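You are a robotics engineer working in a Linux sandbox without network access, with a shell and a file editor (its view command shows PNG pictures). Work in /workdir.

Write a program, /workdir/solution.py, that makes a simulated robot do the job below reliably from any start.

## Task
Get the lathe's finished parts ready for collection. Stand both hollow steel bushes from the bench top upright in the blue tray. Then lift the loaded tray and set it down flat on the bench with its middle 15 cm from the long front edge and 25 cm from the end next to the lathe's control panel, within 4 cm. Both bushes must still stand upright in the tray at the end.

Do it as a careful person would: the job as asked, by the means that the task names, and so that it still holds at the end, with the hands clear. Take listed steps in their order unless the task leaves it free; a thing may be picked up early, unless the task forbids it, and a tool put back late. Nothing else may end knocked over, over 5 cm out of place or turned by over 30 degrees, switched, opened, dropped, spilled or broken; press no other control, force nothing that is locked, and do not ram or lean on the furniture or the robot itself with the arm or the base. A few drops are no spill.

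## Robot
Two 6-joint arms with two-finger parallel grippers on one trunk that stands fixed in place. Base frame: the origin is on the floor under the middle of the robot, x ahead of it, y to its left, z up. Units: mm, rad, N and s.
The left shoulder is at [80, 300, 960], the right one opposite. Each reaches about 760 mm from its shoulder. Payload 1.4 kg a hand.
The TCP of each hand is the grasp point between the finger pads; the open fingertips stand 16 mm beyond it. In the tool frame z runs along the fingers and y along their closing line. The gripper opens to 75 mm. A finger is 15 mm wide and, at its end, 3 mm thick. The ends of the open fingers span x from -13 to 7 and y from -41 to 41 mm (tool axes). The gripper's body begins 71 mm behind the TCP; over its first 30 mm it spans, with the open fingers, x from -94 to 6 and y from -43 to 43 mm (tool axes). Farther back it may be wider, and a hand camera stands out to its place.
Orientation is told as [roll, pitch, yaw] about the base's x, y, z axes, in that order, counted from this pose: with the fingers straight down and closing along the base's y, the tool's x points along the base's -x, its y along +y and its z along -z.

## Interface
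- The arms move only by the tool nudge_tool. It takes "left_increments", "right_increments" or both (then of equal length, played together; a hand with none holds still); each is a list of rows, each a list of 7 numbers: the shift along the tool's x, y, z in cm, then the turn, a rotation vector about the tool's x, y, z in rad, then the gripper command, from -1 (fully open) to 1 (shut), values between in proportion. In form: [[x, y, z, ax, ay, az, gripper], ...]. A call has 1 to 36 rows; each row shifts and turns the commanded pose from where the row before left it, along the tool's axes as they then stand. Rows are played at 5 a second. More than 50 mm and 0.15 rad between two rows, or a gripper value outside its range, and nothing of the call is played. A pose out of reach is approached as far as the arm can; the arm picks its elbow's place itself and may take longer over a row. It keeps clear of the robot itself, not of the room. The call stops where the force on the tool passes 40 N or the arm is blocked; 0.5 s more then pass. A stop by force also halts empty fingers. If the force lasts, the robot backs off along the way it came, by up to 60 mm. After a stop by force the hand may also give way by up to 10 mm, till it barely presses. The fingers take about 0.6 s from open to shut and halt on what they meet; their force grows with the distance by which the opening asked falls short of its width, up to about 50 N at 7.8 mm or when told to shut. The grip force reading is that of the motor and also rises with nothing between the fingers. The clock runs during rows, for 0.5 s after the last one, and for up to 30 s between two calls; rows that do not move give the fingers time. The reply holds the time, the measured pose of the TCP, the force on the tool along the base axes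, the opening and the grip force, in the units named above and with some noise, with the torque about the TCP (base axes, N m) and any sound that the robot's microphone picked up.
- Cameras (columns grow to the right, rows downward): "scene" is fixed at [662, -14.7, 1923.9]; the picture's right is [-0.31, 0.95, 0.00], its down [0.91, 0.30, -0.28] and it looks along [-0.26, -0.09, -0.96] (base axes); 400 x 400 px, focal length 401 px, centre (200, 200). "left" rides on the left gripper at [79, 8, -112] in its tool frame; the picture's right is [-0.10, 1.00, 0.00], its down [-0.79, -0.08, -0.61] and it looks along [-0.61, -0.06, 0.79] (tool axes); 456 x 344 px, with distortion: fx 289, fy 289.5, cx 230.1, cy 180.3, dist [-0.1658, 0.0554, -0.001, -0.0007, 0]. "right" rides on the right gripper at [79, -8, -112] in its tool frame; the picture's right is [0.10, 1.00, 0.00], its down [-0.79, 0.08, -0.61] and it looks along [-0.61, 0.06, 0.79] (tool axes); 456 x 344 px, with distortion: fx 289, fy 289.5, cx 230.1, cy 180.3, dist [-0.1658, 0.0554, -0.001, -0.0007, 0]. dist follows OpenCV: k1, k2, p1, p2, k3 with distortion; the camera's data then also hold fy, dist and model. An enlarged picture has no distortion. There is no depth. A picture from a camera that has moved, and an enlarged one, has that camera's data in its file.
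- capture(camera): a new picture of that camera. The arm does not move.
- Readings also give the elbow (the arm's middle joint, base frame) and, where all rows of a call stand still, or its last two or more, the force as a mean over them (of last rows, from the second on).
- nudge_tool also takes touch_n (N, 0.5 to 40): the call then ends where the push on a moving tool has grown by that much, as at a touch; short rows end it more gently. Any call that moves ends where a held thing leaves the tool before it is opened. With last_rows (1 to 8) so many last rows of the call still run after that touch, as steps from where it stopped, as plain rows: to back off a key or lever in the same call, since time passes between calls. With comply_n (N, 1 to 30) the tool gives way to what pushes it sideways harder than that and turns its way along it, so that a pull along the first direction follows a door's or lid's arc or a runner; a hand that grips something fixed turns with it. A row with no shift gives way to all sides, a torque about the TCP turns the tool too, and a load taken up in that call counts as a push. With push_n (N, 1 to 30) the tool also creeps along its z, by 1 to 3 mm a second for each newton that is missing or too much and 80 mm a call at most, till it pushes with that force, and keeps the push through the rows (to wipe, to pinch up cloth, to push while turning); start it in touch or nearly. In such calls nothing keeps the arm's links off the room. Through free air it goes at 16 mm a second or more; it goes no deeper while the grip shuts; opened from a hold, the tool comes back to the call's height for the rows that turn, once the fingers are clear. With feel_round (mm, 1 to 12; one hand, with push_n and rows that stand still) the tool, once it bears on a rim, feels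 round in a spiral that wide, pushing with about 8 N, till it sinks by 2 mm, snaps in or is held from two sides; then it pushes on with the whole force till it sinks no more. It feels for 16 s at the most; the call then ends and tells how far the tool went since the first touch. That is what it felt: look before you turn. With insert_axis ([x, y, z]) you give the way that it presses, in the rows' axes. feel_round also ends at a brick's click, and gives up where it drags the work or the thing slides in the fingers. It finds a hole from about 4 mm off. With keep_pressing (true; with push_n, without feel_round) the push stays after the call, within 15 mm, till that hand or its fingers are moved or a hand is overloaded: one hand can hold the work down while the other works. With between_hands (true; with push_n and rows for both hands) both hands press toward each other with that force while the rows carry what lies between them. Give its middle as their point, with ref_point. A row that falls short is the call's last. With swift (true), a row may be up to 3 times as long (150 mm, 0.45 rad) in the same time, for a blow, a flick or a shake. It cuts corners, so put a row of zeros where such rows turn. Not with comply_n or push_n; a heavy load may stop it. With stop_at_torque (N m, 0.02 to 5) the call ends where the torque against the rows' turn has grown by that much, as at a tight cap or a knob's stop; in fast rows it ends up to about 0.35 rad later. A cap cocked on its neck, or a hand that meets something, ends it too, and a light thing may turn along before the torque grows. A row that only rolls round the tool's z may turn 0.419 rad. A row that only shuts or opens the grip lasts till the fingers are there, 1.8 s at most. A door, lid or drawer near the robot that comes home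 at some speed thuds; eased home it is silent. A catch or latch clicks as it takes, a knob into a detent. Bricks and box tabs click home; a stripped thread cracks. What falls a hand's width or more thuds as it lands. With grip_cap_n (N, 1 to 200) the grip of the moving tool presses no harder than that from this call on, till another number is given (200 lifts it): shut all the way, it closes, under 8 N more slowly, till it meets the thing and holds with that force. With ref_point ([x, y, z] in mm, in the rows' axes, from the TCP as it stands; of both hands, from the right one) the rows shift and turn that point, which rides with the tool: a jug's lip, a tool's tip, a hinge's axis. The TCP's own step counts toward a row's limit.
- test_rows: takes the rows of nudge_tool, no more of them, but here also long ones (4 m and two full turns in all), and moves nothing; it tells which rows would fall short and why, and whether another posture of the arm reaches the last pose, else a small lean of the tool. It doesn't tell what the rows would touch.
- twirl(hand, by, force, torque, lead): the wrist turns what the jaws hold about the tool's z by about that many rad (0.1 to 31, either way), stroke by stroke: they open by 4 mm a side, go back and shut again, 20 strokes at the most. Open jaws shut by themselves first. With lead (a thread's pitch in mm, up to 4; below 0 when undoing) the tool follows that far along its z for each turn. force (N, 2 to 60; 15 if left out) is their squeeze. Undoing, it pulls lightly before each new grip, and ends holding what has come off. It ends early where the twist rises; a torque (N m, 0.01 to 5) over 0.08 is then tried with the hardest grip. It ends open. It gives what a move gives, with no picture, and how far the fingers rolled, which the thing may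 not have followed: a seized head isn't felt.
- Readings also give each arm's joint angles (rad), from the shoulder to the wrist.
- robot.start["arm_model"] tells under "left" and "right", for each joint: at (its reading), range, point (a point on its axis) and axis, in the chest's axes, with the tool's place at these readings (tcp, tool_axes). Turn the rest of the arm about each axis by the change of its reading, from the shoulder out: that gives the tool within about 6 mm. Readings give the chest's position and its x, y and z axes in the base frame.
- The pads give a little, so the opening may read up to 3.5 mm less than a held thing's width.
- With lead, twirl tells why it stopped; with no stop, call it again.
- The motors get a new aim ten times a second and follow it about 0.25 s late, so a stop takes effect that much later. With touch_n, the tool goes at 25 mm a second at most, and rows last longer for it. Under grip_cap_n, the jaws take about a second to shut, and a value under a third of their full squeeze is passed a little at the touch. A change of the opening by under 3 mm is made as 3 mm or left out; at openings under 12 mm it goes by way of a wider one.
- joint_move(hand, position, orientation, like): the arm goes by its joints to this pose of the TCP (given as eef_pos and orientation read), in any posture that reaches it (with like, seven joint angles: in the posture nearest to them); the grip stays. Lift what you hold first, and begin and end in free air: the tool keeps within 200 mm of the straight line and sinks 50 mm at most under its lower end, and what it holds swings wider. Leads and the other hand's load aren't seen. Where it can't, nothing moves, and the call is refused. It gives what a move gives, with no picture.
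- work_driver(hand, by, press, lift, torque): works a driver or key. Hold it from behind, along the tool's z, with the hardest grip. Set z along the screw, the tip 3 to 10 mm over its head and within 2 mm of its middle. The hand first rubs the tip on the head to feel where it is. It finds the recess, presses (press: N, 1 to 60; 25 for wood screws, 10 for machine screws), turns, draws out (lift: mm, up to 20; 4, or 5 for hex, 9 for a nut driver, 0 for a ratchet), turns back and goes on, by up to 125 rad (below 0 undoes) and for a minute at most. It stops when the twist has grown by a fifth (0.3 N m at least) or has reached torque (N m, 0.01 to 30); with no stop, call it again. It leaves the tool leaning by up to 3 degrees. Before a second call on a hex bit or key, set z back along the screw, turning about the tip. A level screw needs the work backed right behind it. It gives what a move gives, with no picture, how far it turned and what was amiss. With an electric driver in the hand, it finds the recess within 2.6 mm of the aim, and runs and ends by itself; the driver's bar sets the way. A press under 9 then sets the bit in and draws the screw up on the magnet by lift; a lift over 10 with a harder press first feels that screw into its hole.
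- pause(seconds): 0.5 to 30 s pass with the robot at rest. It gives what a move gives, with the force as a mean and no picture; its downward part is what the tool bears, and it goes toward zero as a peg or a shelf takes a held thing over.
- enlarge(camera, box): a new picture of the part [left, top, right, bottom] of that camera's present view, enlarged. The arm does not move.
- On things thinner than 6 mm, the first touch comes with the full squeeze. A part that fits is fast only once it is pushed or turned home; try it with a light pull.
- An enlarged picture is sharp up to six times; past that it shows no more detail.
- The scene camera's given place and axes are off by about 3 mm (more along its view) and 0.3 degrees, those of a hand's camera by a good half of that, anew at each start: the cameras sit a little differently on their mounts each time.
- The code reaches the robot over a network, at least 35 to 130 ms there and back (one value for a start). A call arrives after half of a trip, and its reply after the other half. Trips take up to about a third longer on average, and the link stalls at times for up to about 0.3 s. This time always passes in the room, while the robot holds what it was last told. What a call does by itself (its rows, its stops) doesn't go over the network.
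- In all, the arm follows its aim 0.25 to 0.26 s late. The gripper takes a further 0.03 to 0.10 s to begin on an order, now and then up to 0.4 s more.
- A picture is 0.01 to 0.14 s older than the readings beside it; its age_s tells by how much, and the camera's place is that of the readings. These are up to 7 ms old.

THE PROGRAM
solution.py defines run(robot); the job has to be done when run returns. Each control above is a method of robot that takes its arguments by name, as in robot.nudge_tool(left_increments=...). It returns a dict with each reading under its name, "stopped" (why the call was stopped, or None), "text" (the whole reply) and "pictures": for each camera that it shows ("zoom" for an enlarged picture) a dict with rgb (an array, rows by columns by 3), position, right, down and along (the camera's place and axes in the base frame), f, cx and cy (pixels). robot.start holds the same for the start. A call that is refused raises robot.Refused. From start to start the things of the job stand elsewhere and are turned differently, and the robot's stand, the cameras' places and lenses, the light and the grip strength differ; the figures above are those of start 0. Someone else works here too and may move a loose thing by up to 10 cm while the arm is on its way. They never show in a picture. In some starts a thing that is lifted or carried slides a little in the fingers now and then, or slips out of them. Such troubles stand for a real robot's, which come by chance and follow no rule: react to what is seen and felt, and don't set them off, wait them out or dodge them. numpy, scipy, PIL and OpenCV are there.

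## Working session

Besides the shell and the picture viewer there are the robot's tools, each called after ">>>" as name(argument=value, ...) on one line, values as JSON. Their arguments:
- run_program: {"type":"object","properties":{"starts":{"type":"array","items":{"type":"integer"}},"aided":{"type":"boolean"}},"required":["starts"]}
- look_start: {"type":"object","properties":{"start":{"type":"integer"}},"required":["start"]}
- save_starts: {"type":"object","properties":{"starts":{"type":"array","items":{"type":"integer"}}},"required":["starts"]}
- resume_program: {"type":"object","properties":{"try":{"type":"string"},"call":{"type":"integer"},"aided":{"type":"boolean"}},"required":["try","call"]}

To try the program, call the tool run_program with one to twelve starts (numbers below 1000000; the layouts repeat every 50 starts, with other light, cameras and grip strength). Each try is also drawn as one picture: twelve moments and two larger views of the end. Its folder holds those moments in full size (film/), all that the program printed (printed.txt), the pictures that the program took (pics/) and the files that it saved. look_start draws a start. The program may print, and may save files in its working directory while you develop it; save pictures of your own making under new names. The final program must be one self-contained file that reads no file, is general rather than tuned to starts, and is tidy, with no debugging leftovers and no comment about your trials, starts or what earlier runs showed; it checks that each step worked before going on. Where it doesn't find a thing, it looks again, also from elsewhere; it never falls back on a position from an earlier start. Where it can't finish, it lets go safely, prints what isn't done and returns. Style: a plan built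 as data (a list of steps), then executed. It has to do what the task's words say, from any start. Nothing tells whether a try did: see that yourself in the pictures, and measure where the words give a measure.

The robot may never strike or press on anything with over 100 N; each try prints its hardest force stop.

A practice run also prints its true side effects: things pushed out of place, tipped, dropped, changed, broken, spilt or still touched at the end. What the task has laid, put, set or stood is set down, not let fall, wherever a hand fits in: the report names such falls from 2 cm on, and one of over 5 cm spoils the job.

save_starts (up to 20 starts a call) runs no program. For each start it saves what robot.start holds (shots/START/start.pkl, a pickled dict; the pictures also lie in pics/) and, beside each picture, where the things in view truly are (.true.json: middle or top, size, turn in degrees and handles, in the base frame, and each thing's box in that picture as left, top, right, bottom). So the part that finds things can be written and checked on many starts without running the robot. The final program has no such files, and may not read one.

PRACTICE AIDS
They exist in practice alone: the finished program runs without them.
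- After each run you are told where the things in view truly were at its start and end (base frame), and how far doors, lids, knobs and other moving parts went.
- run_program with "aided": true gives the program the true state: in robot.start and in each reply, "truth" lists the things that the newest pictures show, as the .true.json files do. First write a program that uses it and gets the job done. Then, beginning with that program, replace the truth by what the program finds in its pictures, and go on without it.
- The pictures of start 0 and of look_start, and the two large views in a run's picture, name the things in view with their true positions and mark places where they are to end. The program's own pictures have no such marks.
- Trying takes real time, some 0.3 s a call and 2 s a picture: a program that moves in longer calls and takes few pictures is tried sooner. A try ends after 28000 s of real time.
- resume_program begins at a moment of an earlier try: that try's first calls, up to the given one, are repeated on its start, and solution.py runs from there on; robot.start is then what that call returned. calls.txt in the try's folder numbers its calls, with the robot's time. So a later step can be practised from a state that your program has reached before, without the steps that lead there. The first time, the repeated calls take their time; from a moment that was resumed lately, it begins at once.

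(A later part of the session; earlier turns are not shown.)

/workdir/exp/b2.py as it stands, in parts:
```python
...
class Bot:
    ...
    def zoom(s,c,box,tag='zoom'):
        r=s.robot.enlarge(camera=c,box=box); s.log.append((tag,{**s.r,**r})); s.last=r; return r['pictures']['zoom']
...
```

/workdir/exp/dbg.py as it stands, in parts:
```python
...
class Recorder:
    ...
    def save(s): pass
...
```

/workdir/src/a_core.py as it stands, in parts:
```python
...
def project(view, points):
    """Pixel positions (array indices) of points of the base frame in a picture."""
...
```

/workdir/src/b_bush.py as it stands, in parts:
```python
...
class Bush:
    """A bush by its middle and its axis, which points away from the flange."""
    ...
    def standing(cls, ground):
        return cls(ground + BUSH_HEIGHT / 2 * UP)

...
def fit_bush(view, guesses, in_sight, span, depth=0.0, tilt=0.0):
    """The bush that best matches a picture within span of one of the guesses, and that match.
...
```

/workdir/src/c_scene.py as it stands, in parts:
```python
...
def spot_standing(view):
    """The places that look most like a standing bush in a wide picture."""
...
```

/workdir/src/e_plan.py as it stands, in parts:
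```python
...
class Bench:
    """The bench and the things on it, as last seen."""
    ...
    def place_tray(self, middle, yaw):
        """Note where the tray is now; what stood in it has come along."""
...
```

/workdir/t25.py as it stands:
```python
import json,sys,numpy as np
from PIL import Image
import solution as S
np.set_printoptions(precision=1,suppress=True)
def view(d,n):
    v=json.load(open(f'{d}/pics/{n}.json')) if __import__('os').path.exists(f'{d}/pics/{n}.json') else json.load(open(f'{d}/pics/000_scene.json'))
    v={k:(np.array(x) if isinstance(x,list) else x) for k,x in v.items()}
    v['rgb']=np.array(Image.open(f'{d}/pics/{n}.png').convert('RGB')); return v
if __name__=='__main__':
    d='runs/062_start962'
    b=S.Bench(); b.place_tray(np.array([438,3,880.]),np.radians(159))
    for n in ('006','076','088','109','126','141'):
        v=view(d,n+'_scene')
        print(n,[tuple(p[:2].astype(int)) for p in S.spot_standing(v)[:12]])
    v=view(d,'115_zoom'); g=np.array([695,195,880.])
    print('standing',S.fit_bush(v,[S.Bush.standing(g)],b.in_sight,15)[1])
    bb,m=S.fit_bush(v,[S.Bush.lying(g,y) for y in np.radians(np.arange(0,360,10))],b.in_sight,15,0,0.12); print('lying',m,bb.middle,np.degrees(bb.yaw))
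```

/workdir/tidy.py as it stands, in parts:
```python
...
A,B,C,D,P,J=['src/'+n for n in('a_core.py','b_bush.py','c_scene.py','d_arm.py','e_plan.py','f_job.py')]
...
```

>>> run_program(starts=[2000,2001,2002,2003,2004,2005,2006,2007,2008,2009])

```text
start 2000: the program ran to its end; ended at 131 s after 138 calls; force stops 0; side effects: none; picture: runs/064_start2000/film.png
truly, at the start (base frame, mm): turned bush middle [530.0, -372.0, 900.0], turned -49.0 degrees; finished parts tray top [404.0, -123.0, 882.0], turned -98.0 degrees; coolant-wet bush middle [621.0, 84.0, 900.0], turned 34.0 degrees; finished parts tray middle [404.0, -123.0, 894.0], turned -98.0 degrees; inspection bench top [690.0, -410.0, 880.0], turned -90.0 degrees; parts scale tare button middle [644.0, -545.0, 899.0], slid to -0.0 (shut 0.0, open 2.0); hex key set middle [601.0, -260.0, 894.0], turned -75.0 degrees; parts scale middle [730.0, -490.0, 889.0], turned -90.0 degrees
truly, at the end (base frame, mm): turned bush middle [458.0, 73.0, 904.0], turned -48.0 degrees; finished parts tray top [482.0, 140.0, 882.0], turned -88.0 degrees; coolant-wet bush middle [446.0, 205.0, 904.0], turned 67.0 degrees; finished parts tray middle [482.0, 140.0, 894.0], turned -88.0 degrees; inspection bench top [690.0, -410.0, 880.0], turned -90.0 degrees
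truly, parts that move: parts scale tare button slides from 0 (shut) to 2 (open) mm: -0 at the start, -0 to -0 on the way, -0 at the end; comparator plunger slides from 0 (shut) to 7 (open) mm: -0 at the start, -0 to -0 on the way, -0 at the end
Done.

start 2001: the program ran to its end; ended at 134 s after 123 calls; force stops 0; side effects: none; picture: runs/064_start2001/film.png
truly, at the start (base frame, mm): turned bush middle [467.0, -342.0, 900.0], turned -106.0 degrees; finished parts tray top [404.0, -60.0, 882.0], turned -90.0 degrees; coolant-wet bush middle [567.0, 83.0, 900.0], turned 58.0 degrees; finished parts tray middle [404.0, -60.0, 894.0], turned -90.0 degrees; inspection bench top [690.0, -360.0, 880.0], turned -90.0 degrees; hex key set middle [574.0, -210.0, 894.0], turned -75.0 degrees; marker pen middle [574.0, -80.0, 889.0], turned -20.0 degrees; parts scale middle [730.0, -440.0, 889.0], turned -90.0 degrees
truly, at the end (base frame, mm): turned bush middle [443.0, 122.0, 904.0], turned -111.0 degrees; finished parts tray top [477.0, 187.0, 882.0], turned -90.0 degrees; coolant-wet bush middle [442.0, 253.0, 904.0], turned 86.0 degrees; finished parts tray middle [477.0, 187.0, 894.0], turned -90.0 degrees; inspection bench top [690.0, -360.0, 880.0], turned -90.0 degrees; steel blank middle [432.0, -880.0, 914.0], turned -90.0 degrees
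truly, parts that move: comparator plunger slides from 0 (shut) to 7 (open) mm: -0 at the start, -0 to -0 on the way, -0 at the end; parts scale tare button slides from 0 (shut) to 2 (open) mm: -0 at the start, -0 to -0 on the way, -0 at the end
Done.

start 2002: the program ran to its end; ended at 133 s after 134 calls; force stops 0; side effects: none; picture: runs/064_start2002/film.png
truly, at the start (base frame, mm): turned bush middle [492.0, -312.0, 900.0], turned -7.0 degrees; finished parts tray top [421.0, -26.0, 882.0], turned -91.0 degrees; coolant-wet bush middle [608.0, 119.0, 900.0], turned -121.0 degrees; finished parts tray middle [421.0, -26.0, 894.0], turned -91.0 degrees; inspection bench top [690.0, -360.0, 880.0], turned -90.0 degrees; hex key set middle [660.0, -150.0, 894.0], turned -75.0 degrees; parts scale middle [730.0, -440.0, 889.0], turned -90.0 degrees
truly, at the end (base frame, mm): turned bush middle [446.0, 133.0, 904.0], turned -8.0 degrees; finished parts tray top [478.0, 202.0, 882.0], turned -91.0 degrees; coolant-wet bush middle [447.0, 269.0, 904.0], turned -89.0 degrees; finished parts tray middle [478.0, 202.0, 894.0], turned -91.0 degrees; inspection bench top [690.0, -360.0, 880.0], turned -90.0 degrees; steel blank middle [432.0, -880.0, 914.0], turned -90.0 degrees
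truly, parts that move: comparator plunger slides from 0 (shut) to 7 (open) mm: -0 at the start, -0 to -0 on the way, -0 at the end; parts scale tare button slides from 0 (shut) to 2 (open) mm: -0 at the start, -0 to -0 on the way, -0 at the end
Trouble: the bush is no longer where it was
Done.

start 2003: the program ran to its end; ended at 147 s after 136 calls; force stops 0; side effects: none; picture: runs/064_start2003/film.png
truly, at the start (base frame, mm): turned bush middle [469.0, -129.0, 900.0], turned 158.0 degrees; finished parts tray top [443.0, 40.0, 882.0], turned -90.0 degrees; coolant-wet bush middle [687.0, 159.0, 900.0], turned -81.0 degrees; finished parts tray middle [443.0, 40.0, 894.0], turned -90.0 degrees; inspection bench top [690.0, -260.0, 880.0], turned -90.0 degrees; parts scale tare button middle [644.0, -395.0, 899.0], slid to -0.0 (shut 0.0, open 2.0); hex key set middle [613.0, -110.0, 894.0], turned -75.0 degrees; batch card middle [650.0, -520.0, 881.0], turned -86.0 degrees; marker pen middle [613.0, 20.0, 889.0], turned -20.0 degrees; parts scale middle [730.0, -340.0, 889.0], turned -90.0 degrees
truly, at the end (base frame, mm): turned bush middle [463.0, 236.0, 904.0], turned 86.0 degrees; finished parts tray top [480.0, 303.0, 882.0], turned -80.0 degrees; coolant-wet bush middle [438.0, 362.0, 904.0], turned -49.0 degrees; finished parts tray middle [480.0, 303.0, 894.0], turned -80.0 degrees; inspection bench top [690.0, -260.0, 880.0], turned -90.0 degrees; steel blank middle [432.0, -860.0, 914.0], turned -90.0 degrees
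truly, parts that move: parts scale tare button slides from 0 (shut) to 2 (open) mm: -0 at the start, -0 to -0 on the way, -0 at the end; comparator plunger slides from 0 (shut) to 7 (open) mm: -0 at the start, -0 to -0 on the way, -0 at the end; calliper sliding jaw slides from 0 (shut) to 150 (open) mm: -0 at the start, -0 to -0 on the way, -0 at the end
Done.

start 2004: the program ran to its end; ended at 255 s after 198 calls; force stops 0; side effects: none; picture: runs/064_start2004/film.png
truly, at the start (base frame, mm): turned bush middle [499.0, -232.0, 900.0], turned 156.0 degrees; finished parts tray top [416.0, -66.0, 882.0], turned -88.0 degrees; coolant-wet bush middle [738.0, 62.0, 900.0], turned -165.0 degrees; finished parts tray middle [416.0, -66.0, 894.0], turned -88.0 degrees; inspection bench top [690.0, -360.0, 880.0], turned -90.0 degrees; hex key set middle [613.0, -210.0, 894.0], turned -75.0 degrees; marker pen middle [613.0, -80.0, 889.0], turned -20.0 degrees; parts scale tare button middle [644.0, -495.0, 899.0], slid to -0.0 (shut 0.0, open 2.0); parts scale middle [730.0, -440.0, 889.0], turned -90.0 degrees
truly, at the end (base frame, mm): turned bush middle [459.0, 129.0, 904.0], turned -157.0 degrees; finished parts tray top [490.0, 201.0, 882.0], turned -88.0 degrees; coolant-wet bush middle [456.0, 268.0, 904.0], turned -132.0 degrees; finished parts tray middle [490.0, 201.0, 894.0], turned -88.0 degrees; inspection bench top [690.0, -360.0, 880.0], turned -90.0 degrees; steel blank middle [432.0, -880.0, 914.0], turned -90.0 degrees
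truly, parts that move: parts scale tare button slides from 0 (shut) to 2 (open) mm: -0 at the start, -0 to -0 on the way, -0 at the end
Trouble: the bush is no longer where it was
Done.

start 2005: the program ran to its end; ended at 123 s after 123 calls; force stops 0; side effects: none; picture: runs/064_start2005/film.png
truly, at the start (base frame, mm): turned bush middle [567.0, -219.0, 900.0], turned -144.0 degrees; finished parts tray top [418.0, -85.0, 882.0], turned 79.0 degrees; coolant-wet bush middle [659.0, 90.0, 900.0], turned 139.0 degrees; finished parts tray middle [418.0, -85.0, 894.0], turned 79.0 degrees; inspection bench top [640.0, -360.0, 880.0], turned -90.0 degrees; batch card middle [600.0, -620.0, 881.0], turned -86.0 degrees
truly, at the end (base frame, mm): turned bush middle [402.0, 127.0, 904.0], turned -167.0 degrees; finished parts tray top [434.0, 192.0, 882.0], turned 89.0 degrees; coolant-wet bush middle [404.0, 260.0, 904.0], turned 165.0 degrees; finished parts tray middle [434.0, 192.0, 894.0], turned 89.0 degrees; inspection bench top [640.0, -360.0, 880.0], turned -90.0 degrees; steel blank middle [382.0, -880.0, 914.0], turned -90.0 degrees; steel blank middle [458.0, -880.0, 914.0], turned -90.0 degrees
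truly, parts that move: comparator plunger slides from 0 (shut) to 7 (open) mm: -0 at the start, -0 to -0 on the way, -0 at the end; calliper sliding jaw slides from 0 (shut) to 150 (open) mm: -0 at the start, -0 to -0 on the way, -0 at the end; parts scale tare button slides from 0 (shut) to 2 (open) mm: -0 at the start, -0 to -0 on the way, -0 at the end
Done.

start 2006: the program ran to its end; ended at 221 s after 180 calls; force stops 0; side effects: none; picture: runs/064_start2006/film.png
truly, at the start (base frame, mm): turned bush middle [589.0, -259.0, 900.0], turned 106.0 degrees; finished parts tray top [436.0, -49.0, 882.0], turned -9.0 degrees; coolant-wet bush middle [616.0, 58.0, 900.0], turned 97.0 degrees; finished parts tray middle [436.0, -49.0, 894.0], turned -9.0 degrees; inspection bench top [690.0, -360.0, 880.0], turned -90.0 degrees; hex key set middle [660.0, -178.0, 894.0], turned -75.0 degrees; marker pen middle [660.0, -48.0, 889.0], turned -20.0 degrees; parts scale middle [730.0, -440.0, 889.0], turned -90.0 degrees
truly, at the end (base frame, mm): turned bush middle [542.0, 240.0, 904.0], turned -177.0 degrees; finished parts tray top [472.0, 196.0, 882.0], turned 1.0 degrees; coolant-wet bush middle [409.0, 232.0, 904.0], turned -18.0 degrees; finished parts tray middle [472.0, 196.0, 894.0], turned 1.0 degrees; inspection bench top [690.0, -360.0, 880.0], turned -90.0 degrees; steel blank middle [432.0, -880.0, 914.0], turned -90.0 degrees
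truly, parts that move: comparator plunger slides from 0 (shut) to 7 (open) mm: -0 at the start, -0 to -0 on the way, -0 at the end; calliper sliding jaw slides from 0 (shut) to 150 (open) mm: -0 at the start, -0 to -0 on the way, -0 at the end
Trouble: the fingers do not hold the bush, or not that alone
Done.

start 2007: the program ran to its end; ended at 137 s after 131 calls; force stops 0; side effects: none; picture: runs/064_start2007/film.png
truly, at the start (base frame, mm): turned bush middle [500.0, -298.0, 900.0], turned 59.0 degrees; finished parts tray top [475.0, -60.0, 882.0], turned -90.0 degrees; coolant-wet bush middle [655.0, 206.0, 900.0], turned -60.0 degrees; finished parts tray middle [475.0, -60.0, 894.0], turned -90.0 degrees; inspection bench top [740.0, -360.0, 880.0], turned -90.0 degrees; hex key set middle [645.0, -210.0, 894.0], turned -75.0 degrees; marker pen middle [645.0, -80.0, 889.0], turned -20.0 degrees; parts scale tare button middle [694.0, -495.0, 899.0], slid to -0.0 (shut 0.0, open 2.0)
truly, at the end (base frame, mm): turned bush middle [499.0, 135.0, 904.0], turned -19.0 degrees; finished parts tray top [531.0, 204.0, 882.0], turned -90.0 degrees; coolant-wet bush middle [491.0, 271.0, 904.0], turned -40.0 degrees; finished parts tray middle [531.0, 204.0, 894.0], turned -90.0 degrees; inspection bench top [740.0, -360.0, 880.0], turned -90.0 degrees
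truly, parts that move: parts scale tare button slides from 0 (shut) to 2 (open) mm: -0 at the start, -0 to -0 on the way, -0 at the end; comparator plunger slides from 0 (shut) to 7 (open) mm: -0 at the start, -0 to -0 on the way, -0 at the end
Trouble: the bush is no longer where it was
Done.

start 2008: the program ran to its end; ended at 343 s after 252 calls; force stops 0; side effects: none; picture: runs/064_start2008/film.png
truly, at the start (base frame, mm): turned bush middle [646.0, -167.0, 900.0], turned -21.0 degrees; finished parts tray top [554.0, 49.0, 882.0], turned -160.0 degrees; coolant-wet bush middle [823.0, 207.0, 900.0], turned -38.0 degrees; finished parts tray middle [554.0, 49.0, 894.0], turned -160.0 degrees; inspection bench top [740.0, -210.0, 880.0], turned -90.0 degrees; parts scale tare button middle [694.0, -345.0, 899.0], slid to -0.0 (shut 0.0, open 2.0); batch card middle [700.0, -470.0, 881.0], turned -86.0 degrees
truly, at the end (base frame, mm): turned bush middle [466.0, 363.0, 904.0], turned 46.0 degrees; finished parts tray top [531.0, 336.0, 882.0], turned -178.0 degrees; coolant-wet bush middle [609.0, 367.0, 904.0], turned -104.0 degrees; finished parts tray middle [531.0, 336.0, 894.0], turned -178.0 degrees; inspection bench top [740.0, -210.0, 880.0], turned -90.0 degrees
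truly, parts that move: parts scale tare button slides from 0 (shut) to 2 (open) mm: -0 at the start, -0 to -0 on the way, -0 at the end; comparator plunger slides from 0 (shut) to 7 (open) mm: -0 at the start, -0 to -0 on the way, -0 at the end; calliper sliding jaw slides from 0 (shut) to 150 (open) mm: -0 at the start, -0 to -0 on the way, -0 at the end
Trouble: the fingers do not hold the bush, or not that alone
Trouble: a pose was out of reach
Done.

start 2009: the program ran to its end; ended at 133 s after 122 calls; force stops 0; side effects: none; picture: runs/064_start2009/film.png
truly, at the start (base frame, mm): turned bush middle [506.0, -187.0, 900.0], turned 34.0 degrees; finished parts tray top [432.0, 6.0, 882.0], turned -90.0 degrees; coolant-wet bush middle [629.0, 198.0, 900.0], turned -22.0 degrees; finished parts tray middle [432.0, 6.0, 894.0], turned -90.0 degrees; inspection bench top [690.0, -310.0, 880.0], turned -90.0 degrees; hex key set middle [660.0, -109.0, 894.0], turned -75.0 degrees; parts scale middle [730.0, -390.0, 889.0], turned -90.0 degrees; batch card middle [650.0, -570.0, 881.0], turned -86.0 degrees
truly, at the end (base frame, mm): turned bush middle [456.0, 184.0, 904.0], turned 25.0 degrees; finished parts tray top [483.0, 251.0, 882.0], turned -86.0 degrees; coolant-wet bush middle [447.0, 311.0, 904.0], turned 2.0 degrees; finished parts tray middle [483.0, 251.0, 894.0], turned -86.0 degrees; inspection bench top [690.0, -310.0, 880.0], turned -90.0 degrees
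truly, parts that move: comparator plunger slides from 0 (shut) to 7 (open) mm: -0 at the start, -0 to -0 on the way, -0 at the end
Done.
```

>>> run_program(starts=[2010,2011,2012,2013,2014,2015,2016,2017,2018,2019])

```text
start 2010: the program ran to its end; ended at 155 s after 141 calls; force stops 0; side effects: none; picture: runs/065_start2010/film.png
truly, at the start (base frame, mm): turned bush middle [463.0, -253.0, 900.0], turned 135.0 degrees; finished parts tray top [536.0, -52.0, 882.0], turned 92.0 degrees; coolant-wet bush middle [708.0, 207.0, 900.0], turned -22.0 degrees; finished parts tray middle [536.0, -52.0, 894.0], turned 92.0 degrees; inspection bench top [690.0, -360.0, 880.0], turned -90.0 degrees; parts scale tare button middle [644.0, -495.0, 899.0], slid to -0.0 (shut 0.0, open 2.0); hex key set middle [731.0, -210.0, 894.0], turned -75.0 degrees; parts scale middle [730.0, -440.0, 889.0], turned -90.0 degrees
truly, at the end (base frame, mm): turned bush middle [450.0, 121.0, 904.0], turned 142.0 degrees; finished parts tray top [479.0, 190.0, 882.0], turned 91.0 degrees; coolant-wet bush middle [440.0, 256.0, 904.0], turned -8.0 degrees; finished parts tray middle [479.0, 190.0, 894.0], turned 91.0 degrees; inspection bench top [690.0, -360.0, 880.0], turned -90.0 degrees; steel blank middle [432.0, -880.0, 914.0], turned -90.0 degrees
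truly, parts that move: parts scale tare button slides from 0 (shut) to 2 (open) mm: -0 at the start, -0 to -0 on the way, -0 at the end; comparator plunger slides from 0 (shut) to 7 (open) mm: -0 at the start, -0 to -0 on the way, -0 at the end
Trouble: the bush is no longer where it was
Done.

start 2011: the program ran to its end; ended at 173 s after 155 calls; force stops 0; side effects: none; picture: runs/065_start2011/film.png
truly, at the start (base frame, mm): turned bush middle [446.0, -363.0, 900.0], turned -30.0 degrees; finished parts tray top [370.0, -74.0, 882.0], turned 100.0 degrees; coolant-wet bush middle [535.0, 127.0, 900.0], turned -142.0 degrees; finished parts tray middle [370.0, -74.0, 894.0], turned 100.0 degrees; inspection bench top [640.0, -360.0, 880.0], turned -90.0 degrees; batch card middle [600.0, -620.0, 881.0], turned -86.0 degrees; hex key set middle [559.0, -210.0, 894.0], turned -75.0 degrees
truly, at the end (base frame, mm): turned bush middle [401.0, 127.0, 904.0], turned -25.0 degrees; finished parts tray top [428.0, 193.0, 882.0], turned 89.0 degrees; coolant-wet bush middle [396.0, 256.0, 904.0], turned -154.0 degrees; finished parts tray middle [428.0, 193.0, 894.0], turned 89.0 degrees; inspection bench top [640.0, -360.0, 880.0], turned -90.0 degrees; steel blank middle [382.0, -880.0, 914.0], turned -90.0 degrees; steel blank middle [458.0, -880.0, 914.0], turned -90.0 degrees
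truly, parts that move: comparator plunger slides from 0 (shut) to 7 (open) mm: -0 at the start, -0 to -0 on the way, -0 at the end; parts scale tare button slides from 0 (shut) to 2 (open) mm: -0 at the start, -0 to -0 on the way, -0 at the end
Trouble: the bush is no longer where it was
Done.

start 2012: the program ran to its end; ended at 134 s after 128 calls; force stops 0; side effects: none; picture: runs/065_start2012/film.png
truly, at the start (base frame, mm): turned bush middle [584.0, -239.0, 900.0], turned -91.0 degrees; finished parts tray top [438.0, 3.0, 882.0], turned 159.0 degrees; coolant-wet bush middle [657.0, 165.0, 900.0], turned -85.0 degrees; finished parts tray middle [438.0, 3.0, 894.0], turned 159.0 degrees; inspection bench top [640.0, -310.0, 880.0], turned -90.0 degrees
truly, at the end (base frame, mm): turned bush middle [509.0, 293.0, 904.0], turned -24.0 degrees; finished parts tray top [432.0, 258.0, 882.0], turned 180.0 degrees; coolant-wet bush middle [364.0, 295.0, 904.0], turned -148.0 degrees; finished parts tray middle [432.0, 258.0, 894.0], turned 180.0 degrees; inspection bench top [640.0, -310.0, 880.0], turned -90.0 degrees; steel blank middle [382.0, -830.0, 914.0], turned -90.0 degrees; steel blank middle [458.0, -830.0, 914.0], turned -90.0 degrees; batch card middle [600.0, -570.0, 881.0], turned -86.0 degrees; steel blank middle [382.0, -910.0, 914.0], turned -90.0 degrees
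truly, parts that move: comparator plunger slides from 0 (shut) to 7 (open) mm: -0 at the start, -0 to -0 on the way, -0 at the end; calliper sliding jaw slides from 0 (shut) to 150 (open) mm: -0 at the start, -0 to -0 on the way, -0 at the end; parts scale tare button slides from 0 (shut) to 2 (open) mm: -0 at the start, -0 to -0 on the way, -0 at the end
Done.

start 2013: the program ran to its end; ended at 115 s after 129 calls; force stops 0; side effects: none; picture: runs/065_start2013/film.png
truly, at the start (base frame, mm): turned bush middle [558.0, -323.0, 900.0], turned 87.0 degrees; finished parts tray top [588.0, -109.0, 882.0], turned -99.0 degrees; coolant-wet bush middle [751.0, -11.0, 900.0], turned 102.0 degrees; finished parts tray middle [588.0, -109.0, 894.0], turned -99.0 degrees; inspection bench top [740.0, -410.0, 880.0], turned -90.0 degrees
truly, at the end (base frame, mm): turned bush middle [568.0, -36.0, 904.0], turned 97.0 degrees; finished parts tray top [584.0, -108.0, 882.0], turned -98.0 degrees; coolant-wet bush middle [807.0, -4.0, 900.0], turned 103.0 degrees; finished parts tray middle [584.0, -108.0, 894.0], turned -98.0 degrees; inspection bench top [740.0, -410.0, 880.0], turned -90.0 degrees
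truly, parts that move: comparator plunger slides from 0 (shut) to 7 (open) mm: -0 at the start, -0 to -0 on the way, -0 at the end; calliper sliding jaw slides from 0 (shut) to 150 (open) mm: -0 at the start, -0 to -0 on the way, -0 at the end
Trouble: a bush is out of reach
Trouble: a bush is out of reach
Trouble: a bush is out of reach
Trouble: a bush is out of reach
Trouble: a bush is out of reach
Trouble: a bush is out of reach
Trouble: a bush is out of reach
Trouble: a bush is out of reach
Trouble: a bush is out of reach
Trouble: a bush is out of reach
Trouble: a bush is out of reach
Trouble: a bush is out of reach
Trouble: a bush is out of reach
Trouble: a bush is out of reach
Trouble: a bush is out of reach
Trouble: a bush is out of reach
Trouble: a bush is out of reach
Trouble: a bush is out of reach
Trouble: a bush is out of reach
Trouble: a bush is out of reach
Trouble: a bush is out of reach
Not done: stand the second bush in the tray; lift the loaded tray to its place

start 2014: the program ran to its end; ended at 167 s after 149 calls; force stops 0; side effects: none; picture: runs/065_start2014/film.png
truly, at the start (base frame, mm): turned bush middle [440.0, -279.0, 900.0], turned -27.0 degrees; finished parts tray top [534.0, -74.0, 882.0], turned 88.0 degrees; coolant-wet bush middle [603.0, 143.0, 900.0], turned -19.0 degrees; finished parts tray middle [534.0, -74.0, 894.0], turned 88.0 degrees; inspection bench top [690.0, -360.0, 880.0], turned -90.0 degrees; hex key set middle [738.0, -210.0, 894.0], turned -75.0 degrees; parts scale middle [730.0, -440.0, 889.0], turned -90.0 degrees
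truly, at the end (base frame, mm): turned bush middle [444.0, 133.0, 904.0], turned -30.0 degrees; finished parts tray top [475.0, 196.0, 882.0], turned 88.0 degrees; coolant-wet bush middle [442.0, 264.0, 904.0], turned -2.0 degrees; finished parts tray middle [475.0, 196.0, 894.0], turned 88.0 degrees; inspection bench top [690.0, -360.0, 880.0], turned -90.0 degrees; steel blank middle [432.0, -880.0, 914.0], turned -90.0 degrees
truly, parts that move: comparator plunger slides from 0 (shut) to 7 (open) mm: -0 at the start, -0 to -0 on the way, -0 at the end; parts scale tare button slides from 0 (shut) to 2 (open) mm: -0 at the start, -0 to -0 on the way, -0 at the end
Trouble: the bush is no longer where it was
Trouble: stopped in row 5 (left hand): the held thing left the tool; the commanded pose is now the measured one
Done.

start 2015: the program ran to its end; ended at 135 s after 126 calls; force stops 0; side effects: none; picture: runs/065_start2015/film.png
truly, at the start (base frame, mm): turned bush middle [454.0, -226.0, 900.0], turned 89.0 degrees; finished parts tray top [398.0, -60.0, 882.0], turned -90.0 degrees; coolant-wet bush middle [595.0, 172.0, 900.0], turned 168.0 degrees; finished parts tray middle [398.0, -60.0, 894.0], turned -90.0 degrees; inspection bench top [690.0, -360.0, 880.0], turned -90.0 degrees; hex key set middle [568.0, -210.0, 894.0], turned -75.0 degrees; marker pen middle [568.0, -80.0, 889.0], turned -20.0 degrees; parts scale tare button middle [644.0, -495.0, 899.0], slid to -0.0 (shut 0.0, open 2.0); parts scale middle [730.0, -440.0, 889.0], turned -90.0 degrees
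truly, at the end (base frame, mm): turned bush middle [447.0, 137.0, 904.0], turned 8.0 degrees; finished parts tray top [477.0, 199.0, 882.0], turned -90.0 degrees; coolant-wet bush middle [447.0, 268.0, 904.0], turned -173.0 degrees; finished parts tray middle [477.0, 199.0, 894.0], turned -90.0 degrees; inspection bench top [690.0, -360.0, 880.0], turned -90.0 degrees; steel blank middle [432.0, -880.0, 914.0], turned -90.0 degrees
truly, parts that move: parts scale tare button slides from 0 (shut) to 2 (open) mm: -0 at the start, -0 to -0 on the way, -0 at the end; comparator plunger slides from 0 (shut) to 7 (open) mm: -0 at the start, -0 to -0 on the way, -0 at the end
Done.

start 2016: the program ran to its end; ended at 165 s after 138 calls; force stops 0; side effects: none; picture: runs/065_start2016/film.png
truly, at the start (base frame, mm): turned bush middle [505.0, -358.0, 900.0], turned 108.0 degrees; finished parts tray top [502.0, -131.0, 882.0], turned 98.0 degrees; coolant-wet bush middle [695.0, 12.0, 900.0], turned -19.0 degrees; finished parts tray middle [502.0, -131.0, 894.0], turned 98.0 degrees; inspection bench top [740.0, -410.0, 880.0], turned -90.0 degrees
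truly, at the end (base frame, mm): turned bush middle [506.0, 75.0, 904.0], turned 118.0 degrees; finished parts tray top [530.0, 148.0, 882.0], turned 94.0 degrees; coolant-wet bush middle [496.0, 214.0, 904.0], turned 23.0 degrees; finished parts tray middle [530.0, 148.0, 894.0], turned 94.0 degrees; inspection bench top [740.0, -410.0, 880.0], turned -90.0 degrees
truly, parts that move: comparator plunger slides from 0 (shut) to 7 (open) mm: -0 at the start, -0 to -0 on the way, -0 at the end; parts scale tare button slides from 0 (shut) to 2 (open) mm: -0 at the start, -0 to -0 on the way, -0 at the end
Done.

start 2017: the program ran to its end; ended at 130 s after 119 calls; force stops 0; side effects: none; picture: runs/065_start2017/film.png
truly, at the start (base frame, mm): turned bush middle [475.0, -295.0, 900.0], turned -158.0 degrees; finished parts tray top [403.0, -110.0, 882.0], turned -90.0 degrees; coolant-wet bush middle [544.0, 68.0, 900.0], turned 74.0 degrees; finished parts tray middle [403.0, -110.0, 894.0], turned -90.0 degrees; hex key set middle [573.0, -260.0, 894.0], turned -75.0 degrees; marker pen middle [573.0, -130.0, 889.0], turned -20.0 degrees
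truly, at the end (base frame, mm): turned bush middle [446.0, 93.0, 904.0], turned -165.0 degrees; finished parts tray top [481.0, 160.0, 882.0], turned -90.0 degrees; coolant-wet bush middle [451.0, 226.0, 904.0], turned 113.0 degrees; finished parts tray middle [481.0, 160.0, 894.0], turned -90.0 degrees; inspection bench top [690.0, -410.0, 880.0], turned -90.0 degrees
Done.

start 2018: the program ran to its end; ended at 284 s after 254 calls; force stops 0; side effects: none; picture: runs/065_start2018/film.png
truly, at the start (base frame, mm): turned bush middle [363.0, -237.0, 900.0], turned 130.0 degrees; finished parts tray top [366.0, -60.0, 882.0], turned -90.0 degrees; coolant-wet bush middle [633.0, 82.0, 900.0], turned 17.0 degrees; finished parts tray middle [366.0, -60.0, 894.0], turned -90.0 degrees; inspection bench top [640.0, -360.0, 880.0], turned -90.0 degrees; hex key set middle [536.0, -210.0, 894.0], turned -75.0 degrees; batch card middle [600.0, -620.0, 881.0], turned -86.0 degrees
truly, at the end (base frame, mm): turned bush middle [399.0, 123.0, 904.0], turned 58.0 degrees; finished parts tray top [425.0, 192.0, 882.0], turned -90.0 degrees; coolant-wet bush middle [389.0, 262.0, 904.0], turned 82.0 degrees; finished parts tray middle [425.0, 192.0, 894.0], turned -90.0 degrees; inspection bench top [640.0, -360.0, 880.0], turned -90.0 degrees; steel blank middle [382.0, -880.0, 914.0], turned -90.0 degrees; batch card middle [600.0, -620.0, 881.0], turned -86.0 degrees
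truly, parts that move: comparator plunger slides from 0 (shut) to 7 (open) mm: -0 at the start, -0 to -0 on the way, -0 at the end; parts scale tare button slides from 0 (shut) to 2 (open) mm: -0 at the start, -0 to -0 on the way, -0 at the end; calliper sliding jaw slides from 0 (shut) to 150 (open) mm: -0 at the start, -0 to -0 on the way, -0 at the end
Trouble: stopped in row 3 (left hand): the held thing left the tool; the commanded pose is now the measured one
Trouble: stopped in row 1 (left hand): the held thing left the tool; the commanded pose is now the measured one
Trouble: stopped in row 4 (left hand): the held thing left the tool; the commanded pose is now the measured one
Trouble: the fingers do not hold the bush, or not that alone
Trouble: the bush is no longer where it was
Trouble: stopped in row 3 (left hand): the held thing left the tool; the commanded pose is now the measured one
Trouble: stopped in row 4 (left hand): the held thing left the tool; the commanded pose is now the measured one
Trouble: stopped in row 1 (left hand): the held thing left the tool; the commanded pose is now the measured one
Done.

start 2019: the program ran to its end; ended at 145 s after 133 calls; force stops 0; side effects: none; picture: runs/065_start2019/film.png
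truly, at the start (base frame, mm): turned bush middle [591.0, -250.0, 900.0], turned -130.0 degrees; finished parts tray top [485.0, -70.0, 882.0], turned 3.0 degrees; coolant-wet bush middle [670.0, 97.0, 900.0], turned -2.0 degrees; finished parts tray middle [485.0, -70.0, 894.0], turned 3.0 degrees; inspection bench top [740.0, -410.0, 880.0], turned -90.0 degrees; hex key set middle [710.0, -197.0, 894.0], turned -75.0 degrees
truly, at the end (base frame, mm): turned bush middle [598.0, 201.0, 904.0], turned -69.0 degrees; finished parts tray top [528.0, 166.0, 882.0], turned 3.0 degrees; coolant-wet bush middle [463.0, 199.0, 904.0], turned -72.0 degrees; finished parts tray middle [528.0, 166.0, 894.0], turned 3.0 degrees; inspection bench top [740.0, -410.0, 880.0], turned -90.0 degrees
truly, parts that move: parts scale tare button slides from 0 (shut) to 2 (open) mm: -0 at the start, -0 to -0 on the way, -0 at the end; comparator plunger slides from 0 (shut) to 7 (open) mm: -0 at the start, -0 to -0 on the way, -0 at the end
Trouble: the bush is no longer where it was
Done.
```

View /workdir/runs/065_start2013/film.png

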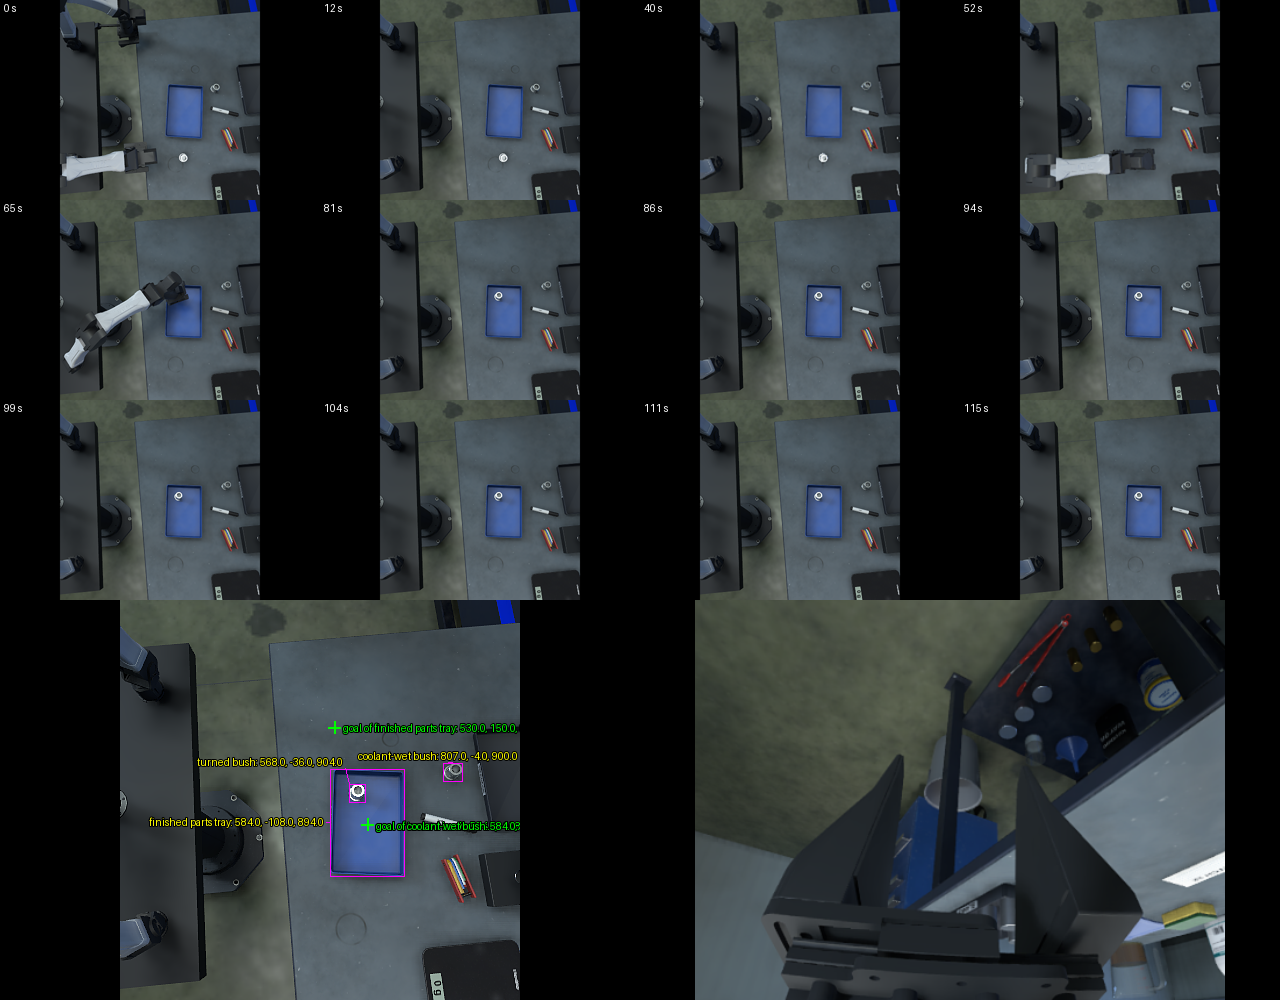

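```bash
cd /workdir && python3 - <<'E'
import glob,os,numpy as np, solution as S
from t25 import view
d='runs/065_start2013'
for f in sorted(glob.glob(d+'/pics/*scene.png'))[:7]:
    n=os.path.basename(f)[:-4]; print(n,[p[:2].round().tolist() for p in S.spot_standing(view(d,n))[:3]])
E
sed -n 1,64p runs/065_start2013/calls.txt | awk '{printf "%s:%s:%s ", $1,$2,substr($4,1,3)}'
```

```text
000_scene [[558.0, -318.0], [750.0, -5.0], [688.0, -462.0]]
008_scene [[558.0, -318.0], [750.0, -5.0], [688.0, -462.0]]
011_scene [[558.0, -318.0], [750.0, -5.0], [688.0, -462.0]]
031_scene [[558.0, -318.0], [805.0, 2.0], [688.0, -462.0]]
065_scene [[805.0, 2.0], [688.0, -460.0], [272.0, -20.0]]
078_scene [[565.0, -30.0], [805.0, 2.0], [688.0, -460.0]]
081_scene [[565.0, -30.0], [805.0, 2.0], [688.0, -460.0]]
1:1.4:nud 2:3.7:nud 3:4.5:joi 4:5.9:nud 5:8.2:nud 6:9.0:joi 7:9.1:cap 8:9.8:enl 9:9.9:enl 10:11.6:cap 11:12.3:enl 12:12.4:enl 13:19.5:nud 14:19.5:enl 15:21.8:nud 16:22.7:nud 17:22.7:enl 18:24.4:nud 19:24.5:enl 20:27.6:nud 21:29.3:nud 22:31.9:nud 23:34.1:nud 24:39.9:nud 25:39.9:enl 26:40.0:cap 27:40.8:enl 28:40.9:enl 29:44.8:nud 30:44.9:enl 31:46.5:nud 32:46.6:enl 33:48.0:nud 34:48.8:nud 35:49.6:nud 36:49.6:enl 37:51.1:nud 38:52.1:nud 39:53.2:nud 40:54.0:nud 41:54.1:enl 42:55.6:nud 43:55.6:enl 44:57.1:nud 45:58.0:nud 46:58.8:nud 47:58.9:enl 48:60.4:nud 49:60.4:enl 50:61.9:nud 51:62.0:enl 52:63.5:nud 53:63.5:enl 54:65.0:nud 55:65.0:enl 56:65.2:cap 57:65.5:cap 58:66.3:nud 59:67.3:nud 60:68.0:nud 61:68.8:nud 62:70.4:nud 63:71.8:nud 64:73.5:nud 
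```

```bash
cd /workdir && python3 - <<'E'
from PIL import Image,ImageDraw
import json,glob,os,numpy as np, solution as S
from t25 import view
d='runs/065_start2013'
fs=[f for f in sorted(glob.glob(d+'/pics/*zoom.png')) if 11<int(os.path.basename(f)[:3])<34]
M=Image.new('RGB',(4*380,2*300))
for i,f in enumerate(fs[:8]):
    k=os.path.basename(f)[:-4]; v=view(d,k); im=Image.open(f).convert('RGB'); D=ImageDraw.Draw(im)
    for p,c in (((751,-11,920),'lime'),((807,-4,920),'red')):
        x,y=S.project(v,np.array(p,float)); D.ellipse([x-3,y-3,x+3,y+3],outline=c)
    im.thumbnail((378,298)); ImageDraw.Draw(im).text((3,3),k+str(v['position'].round()),fill=(255,255,0)); M.paste(im,(380*(i%4),300*(i//4)))
M.save('m2013.png')
E
```

```text
(no output)
```

View /workdir/m2013.png

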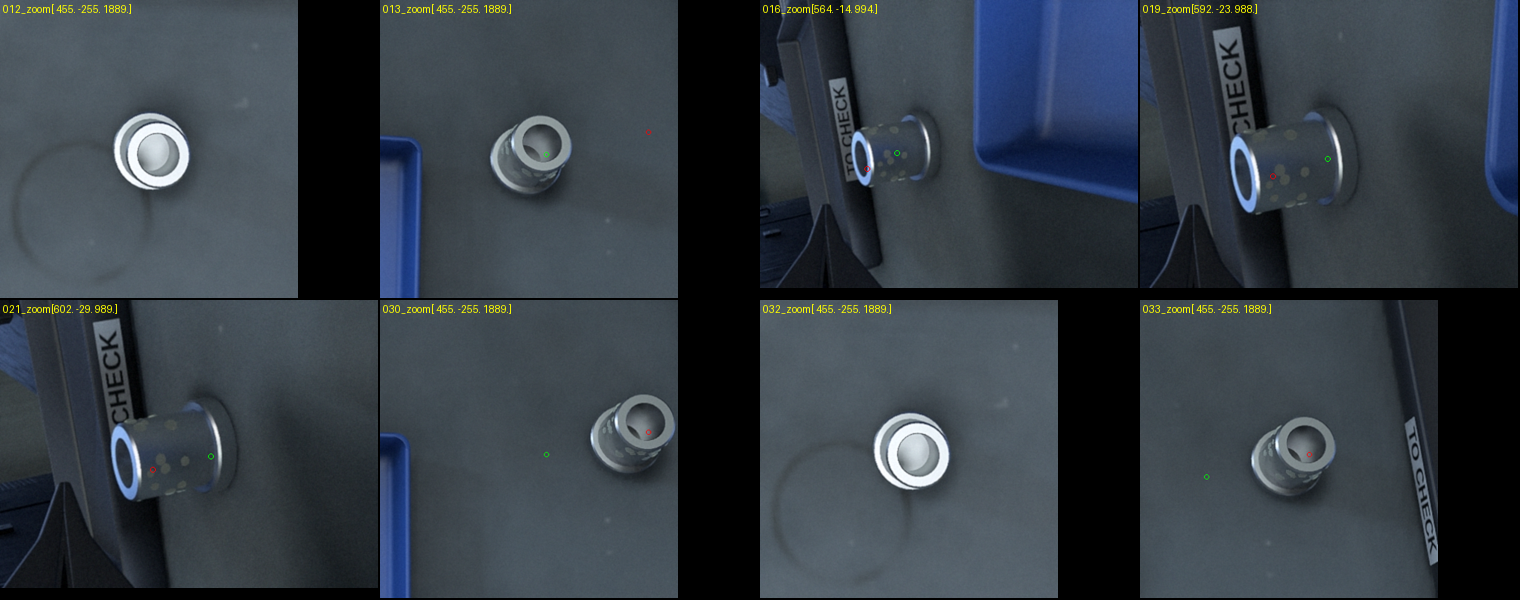

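```bash
cd /workdir && python3 - <<'E'
import numpy as np, solution as S
from t25 import view
np.set_printoptions(precision=0,suppress=True)
d='runs/065_start2013'; b=S.Bench(); b.place_tray(np.array([588,-109,880.]),np.radians(-99))
for k in ('016','019','021'):
    v=view(d,k+'_zoom'); out=[]
    for x in (740,765,790,815):
        s,m=S.fit_bush(v,[S.Bush.standing(np.array([x,-8,890.]))],lambda e,p:np.ones(len(p),bool),34,20,0.08)
        out.append((round(m,2),s.middle,round(np.linalg.norm(s.middle-v['position']))))
    print(k,'cam',v['position'],'dist to old',round(np.linalg.norm(v['position']-[751,-11,900])),'new',round(np.linalg.norm(v['position']-[807,-4,900])),max(out,key=lambda o:o[0]))
E
```

```text
016 cam [564. -14. 994.] dist to old 209 new 261 (0.57, array([774., -12., 913.]), 225)
019 cam [592. -23. 988.] dist to old 182 new 233 (0.59, array([810.,  -7., 912.]), 231)
021 cam [602. -29. 989.] dist to old 175 new 225 (0.59, array([803.,  -9., 914.]), 215)
```

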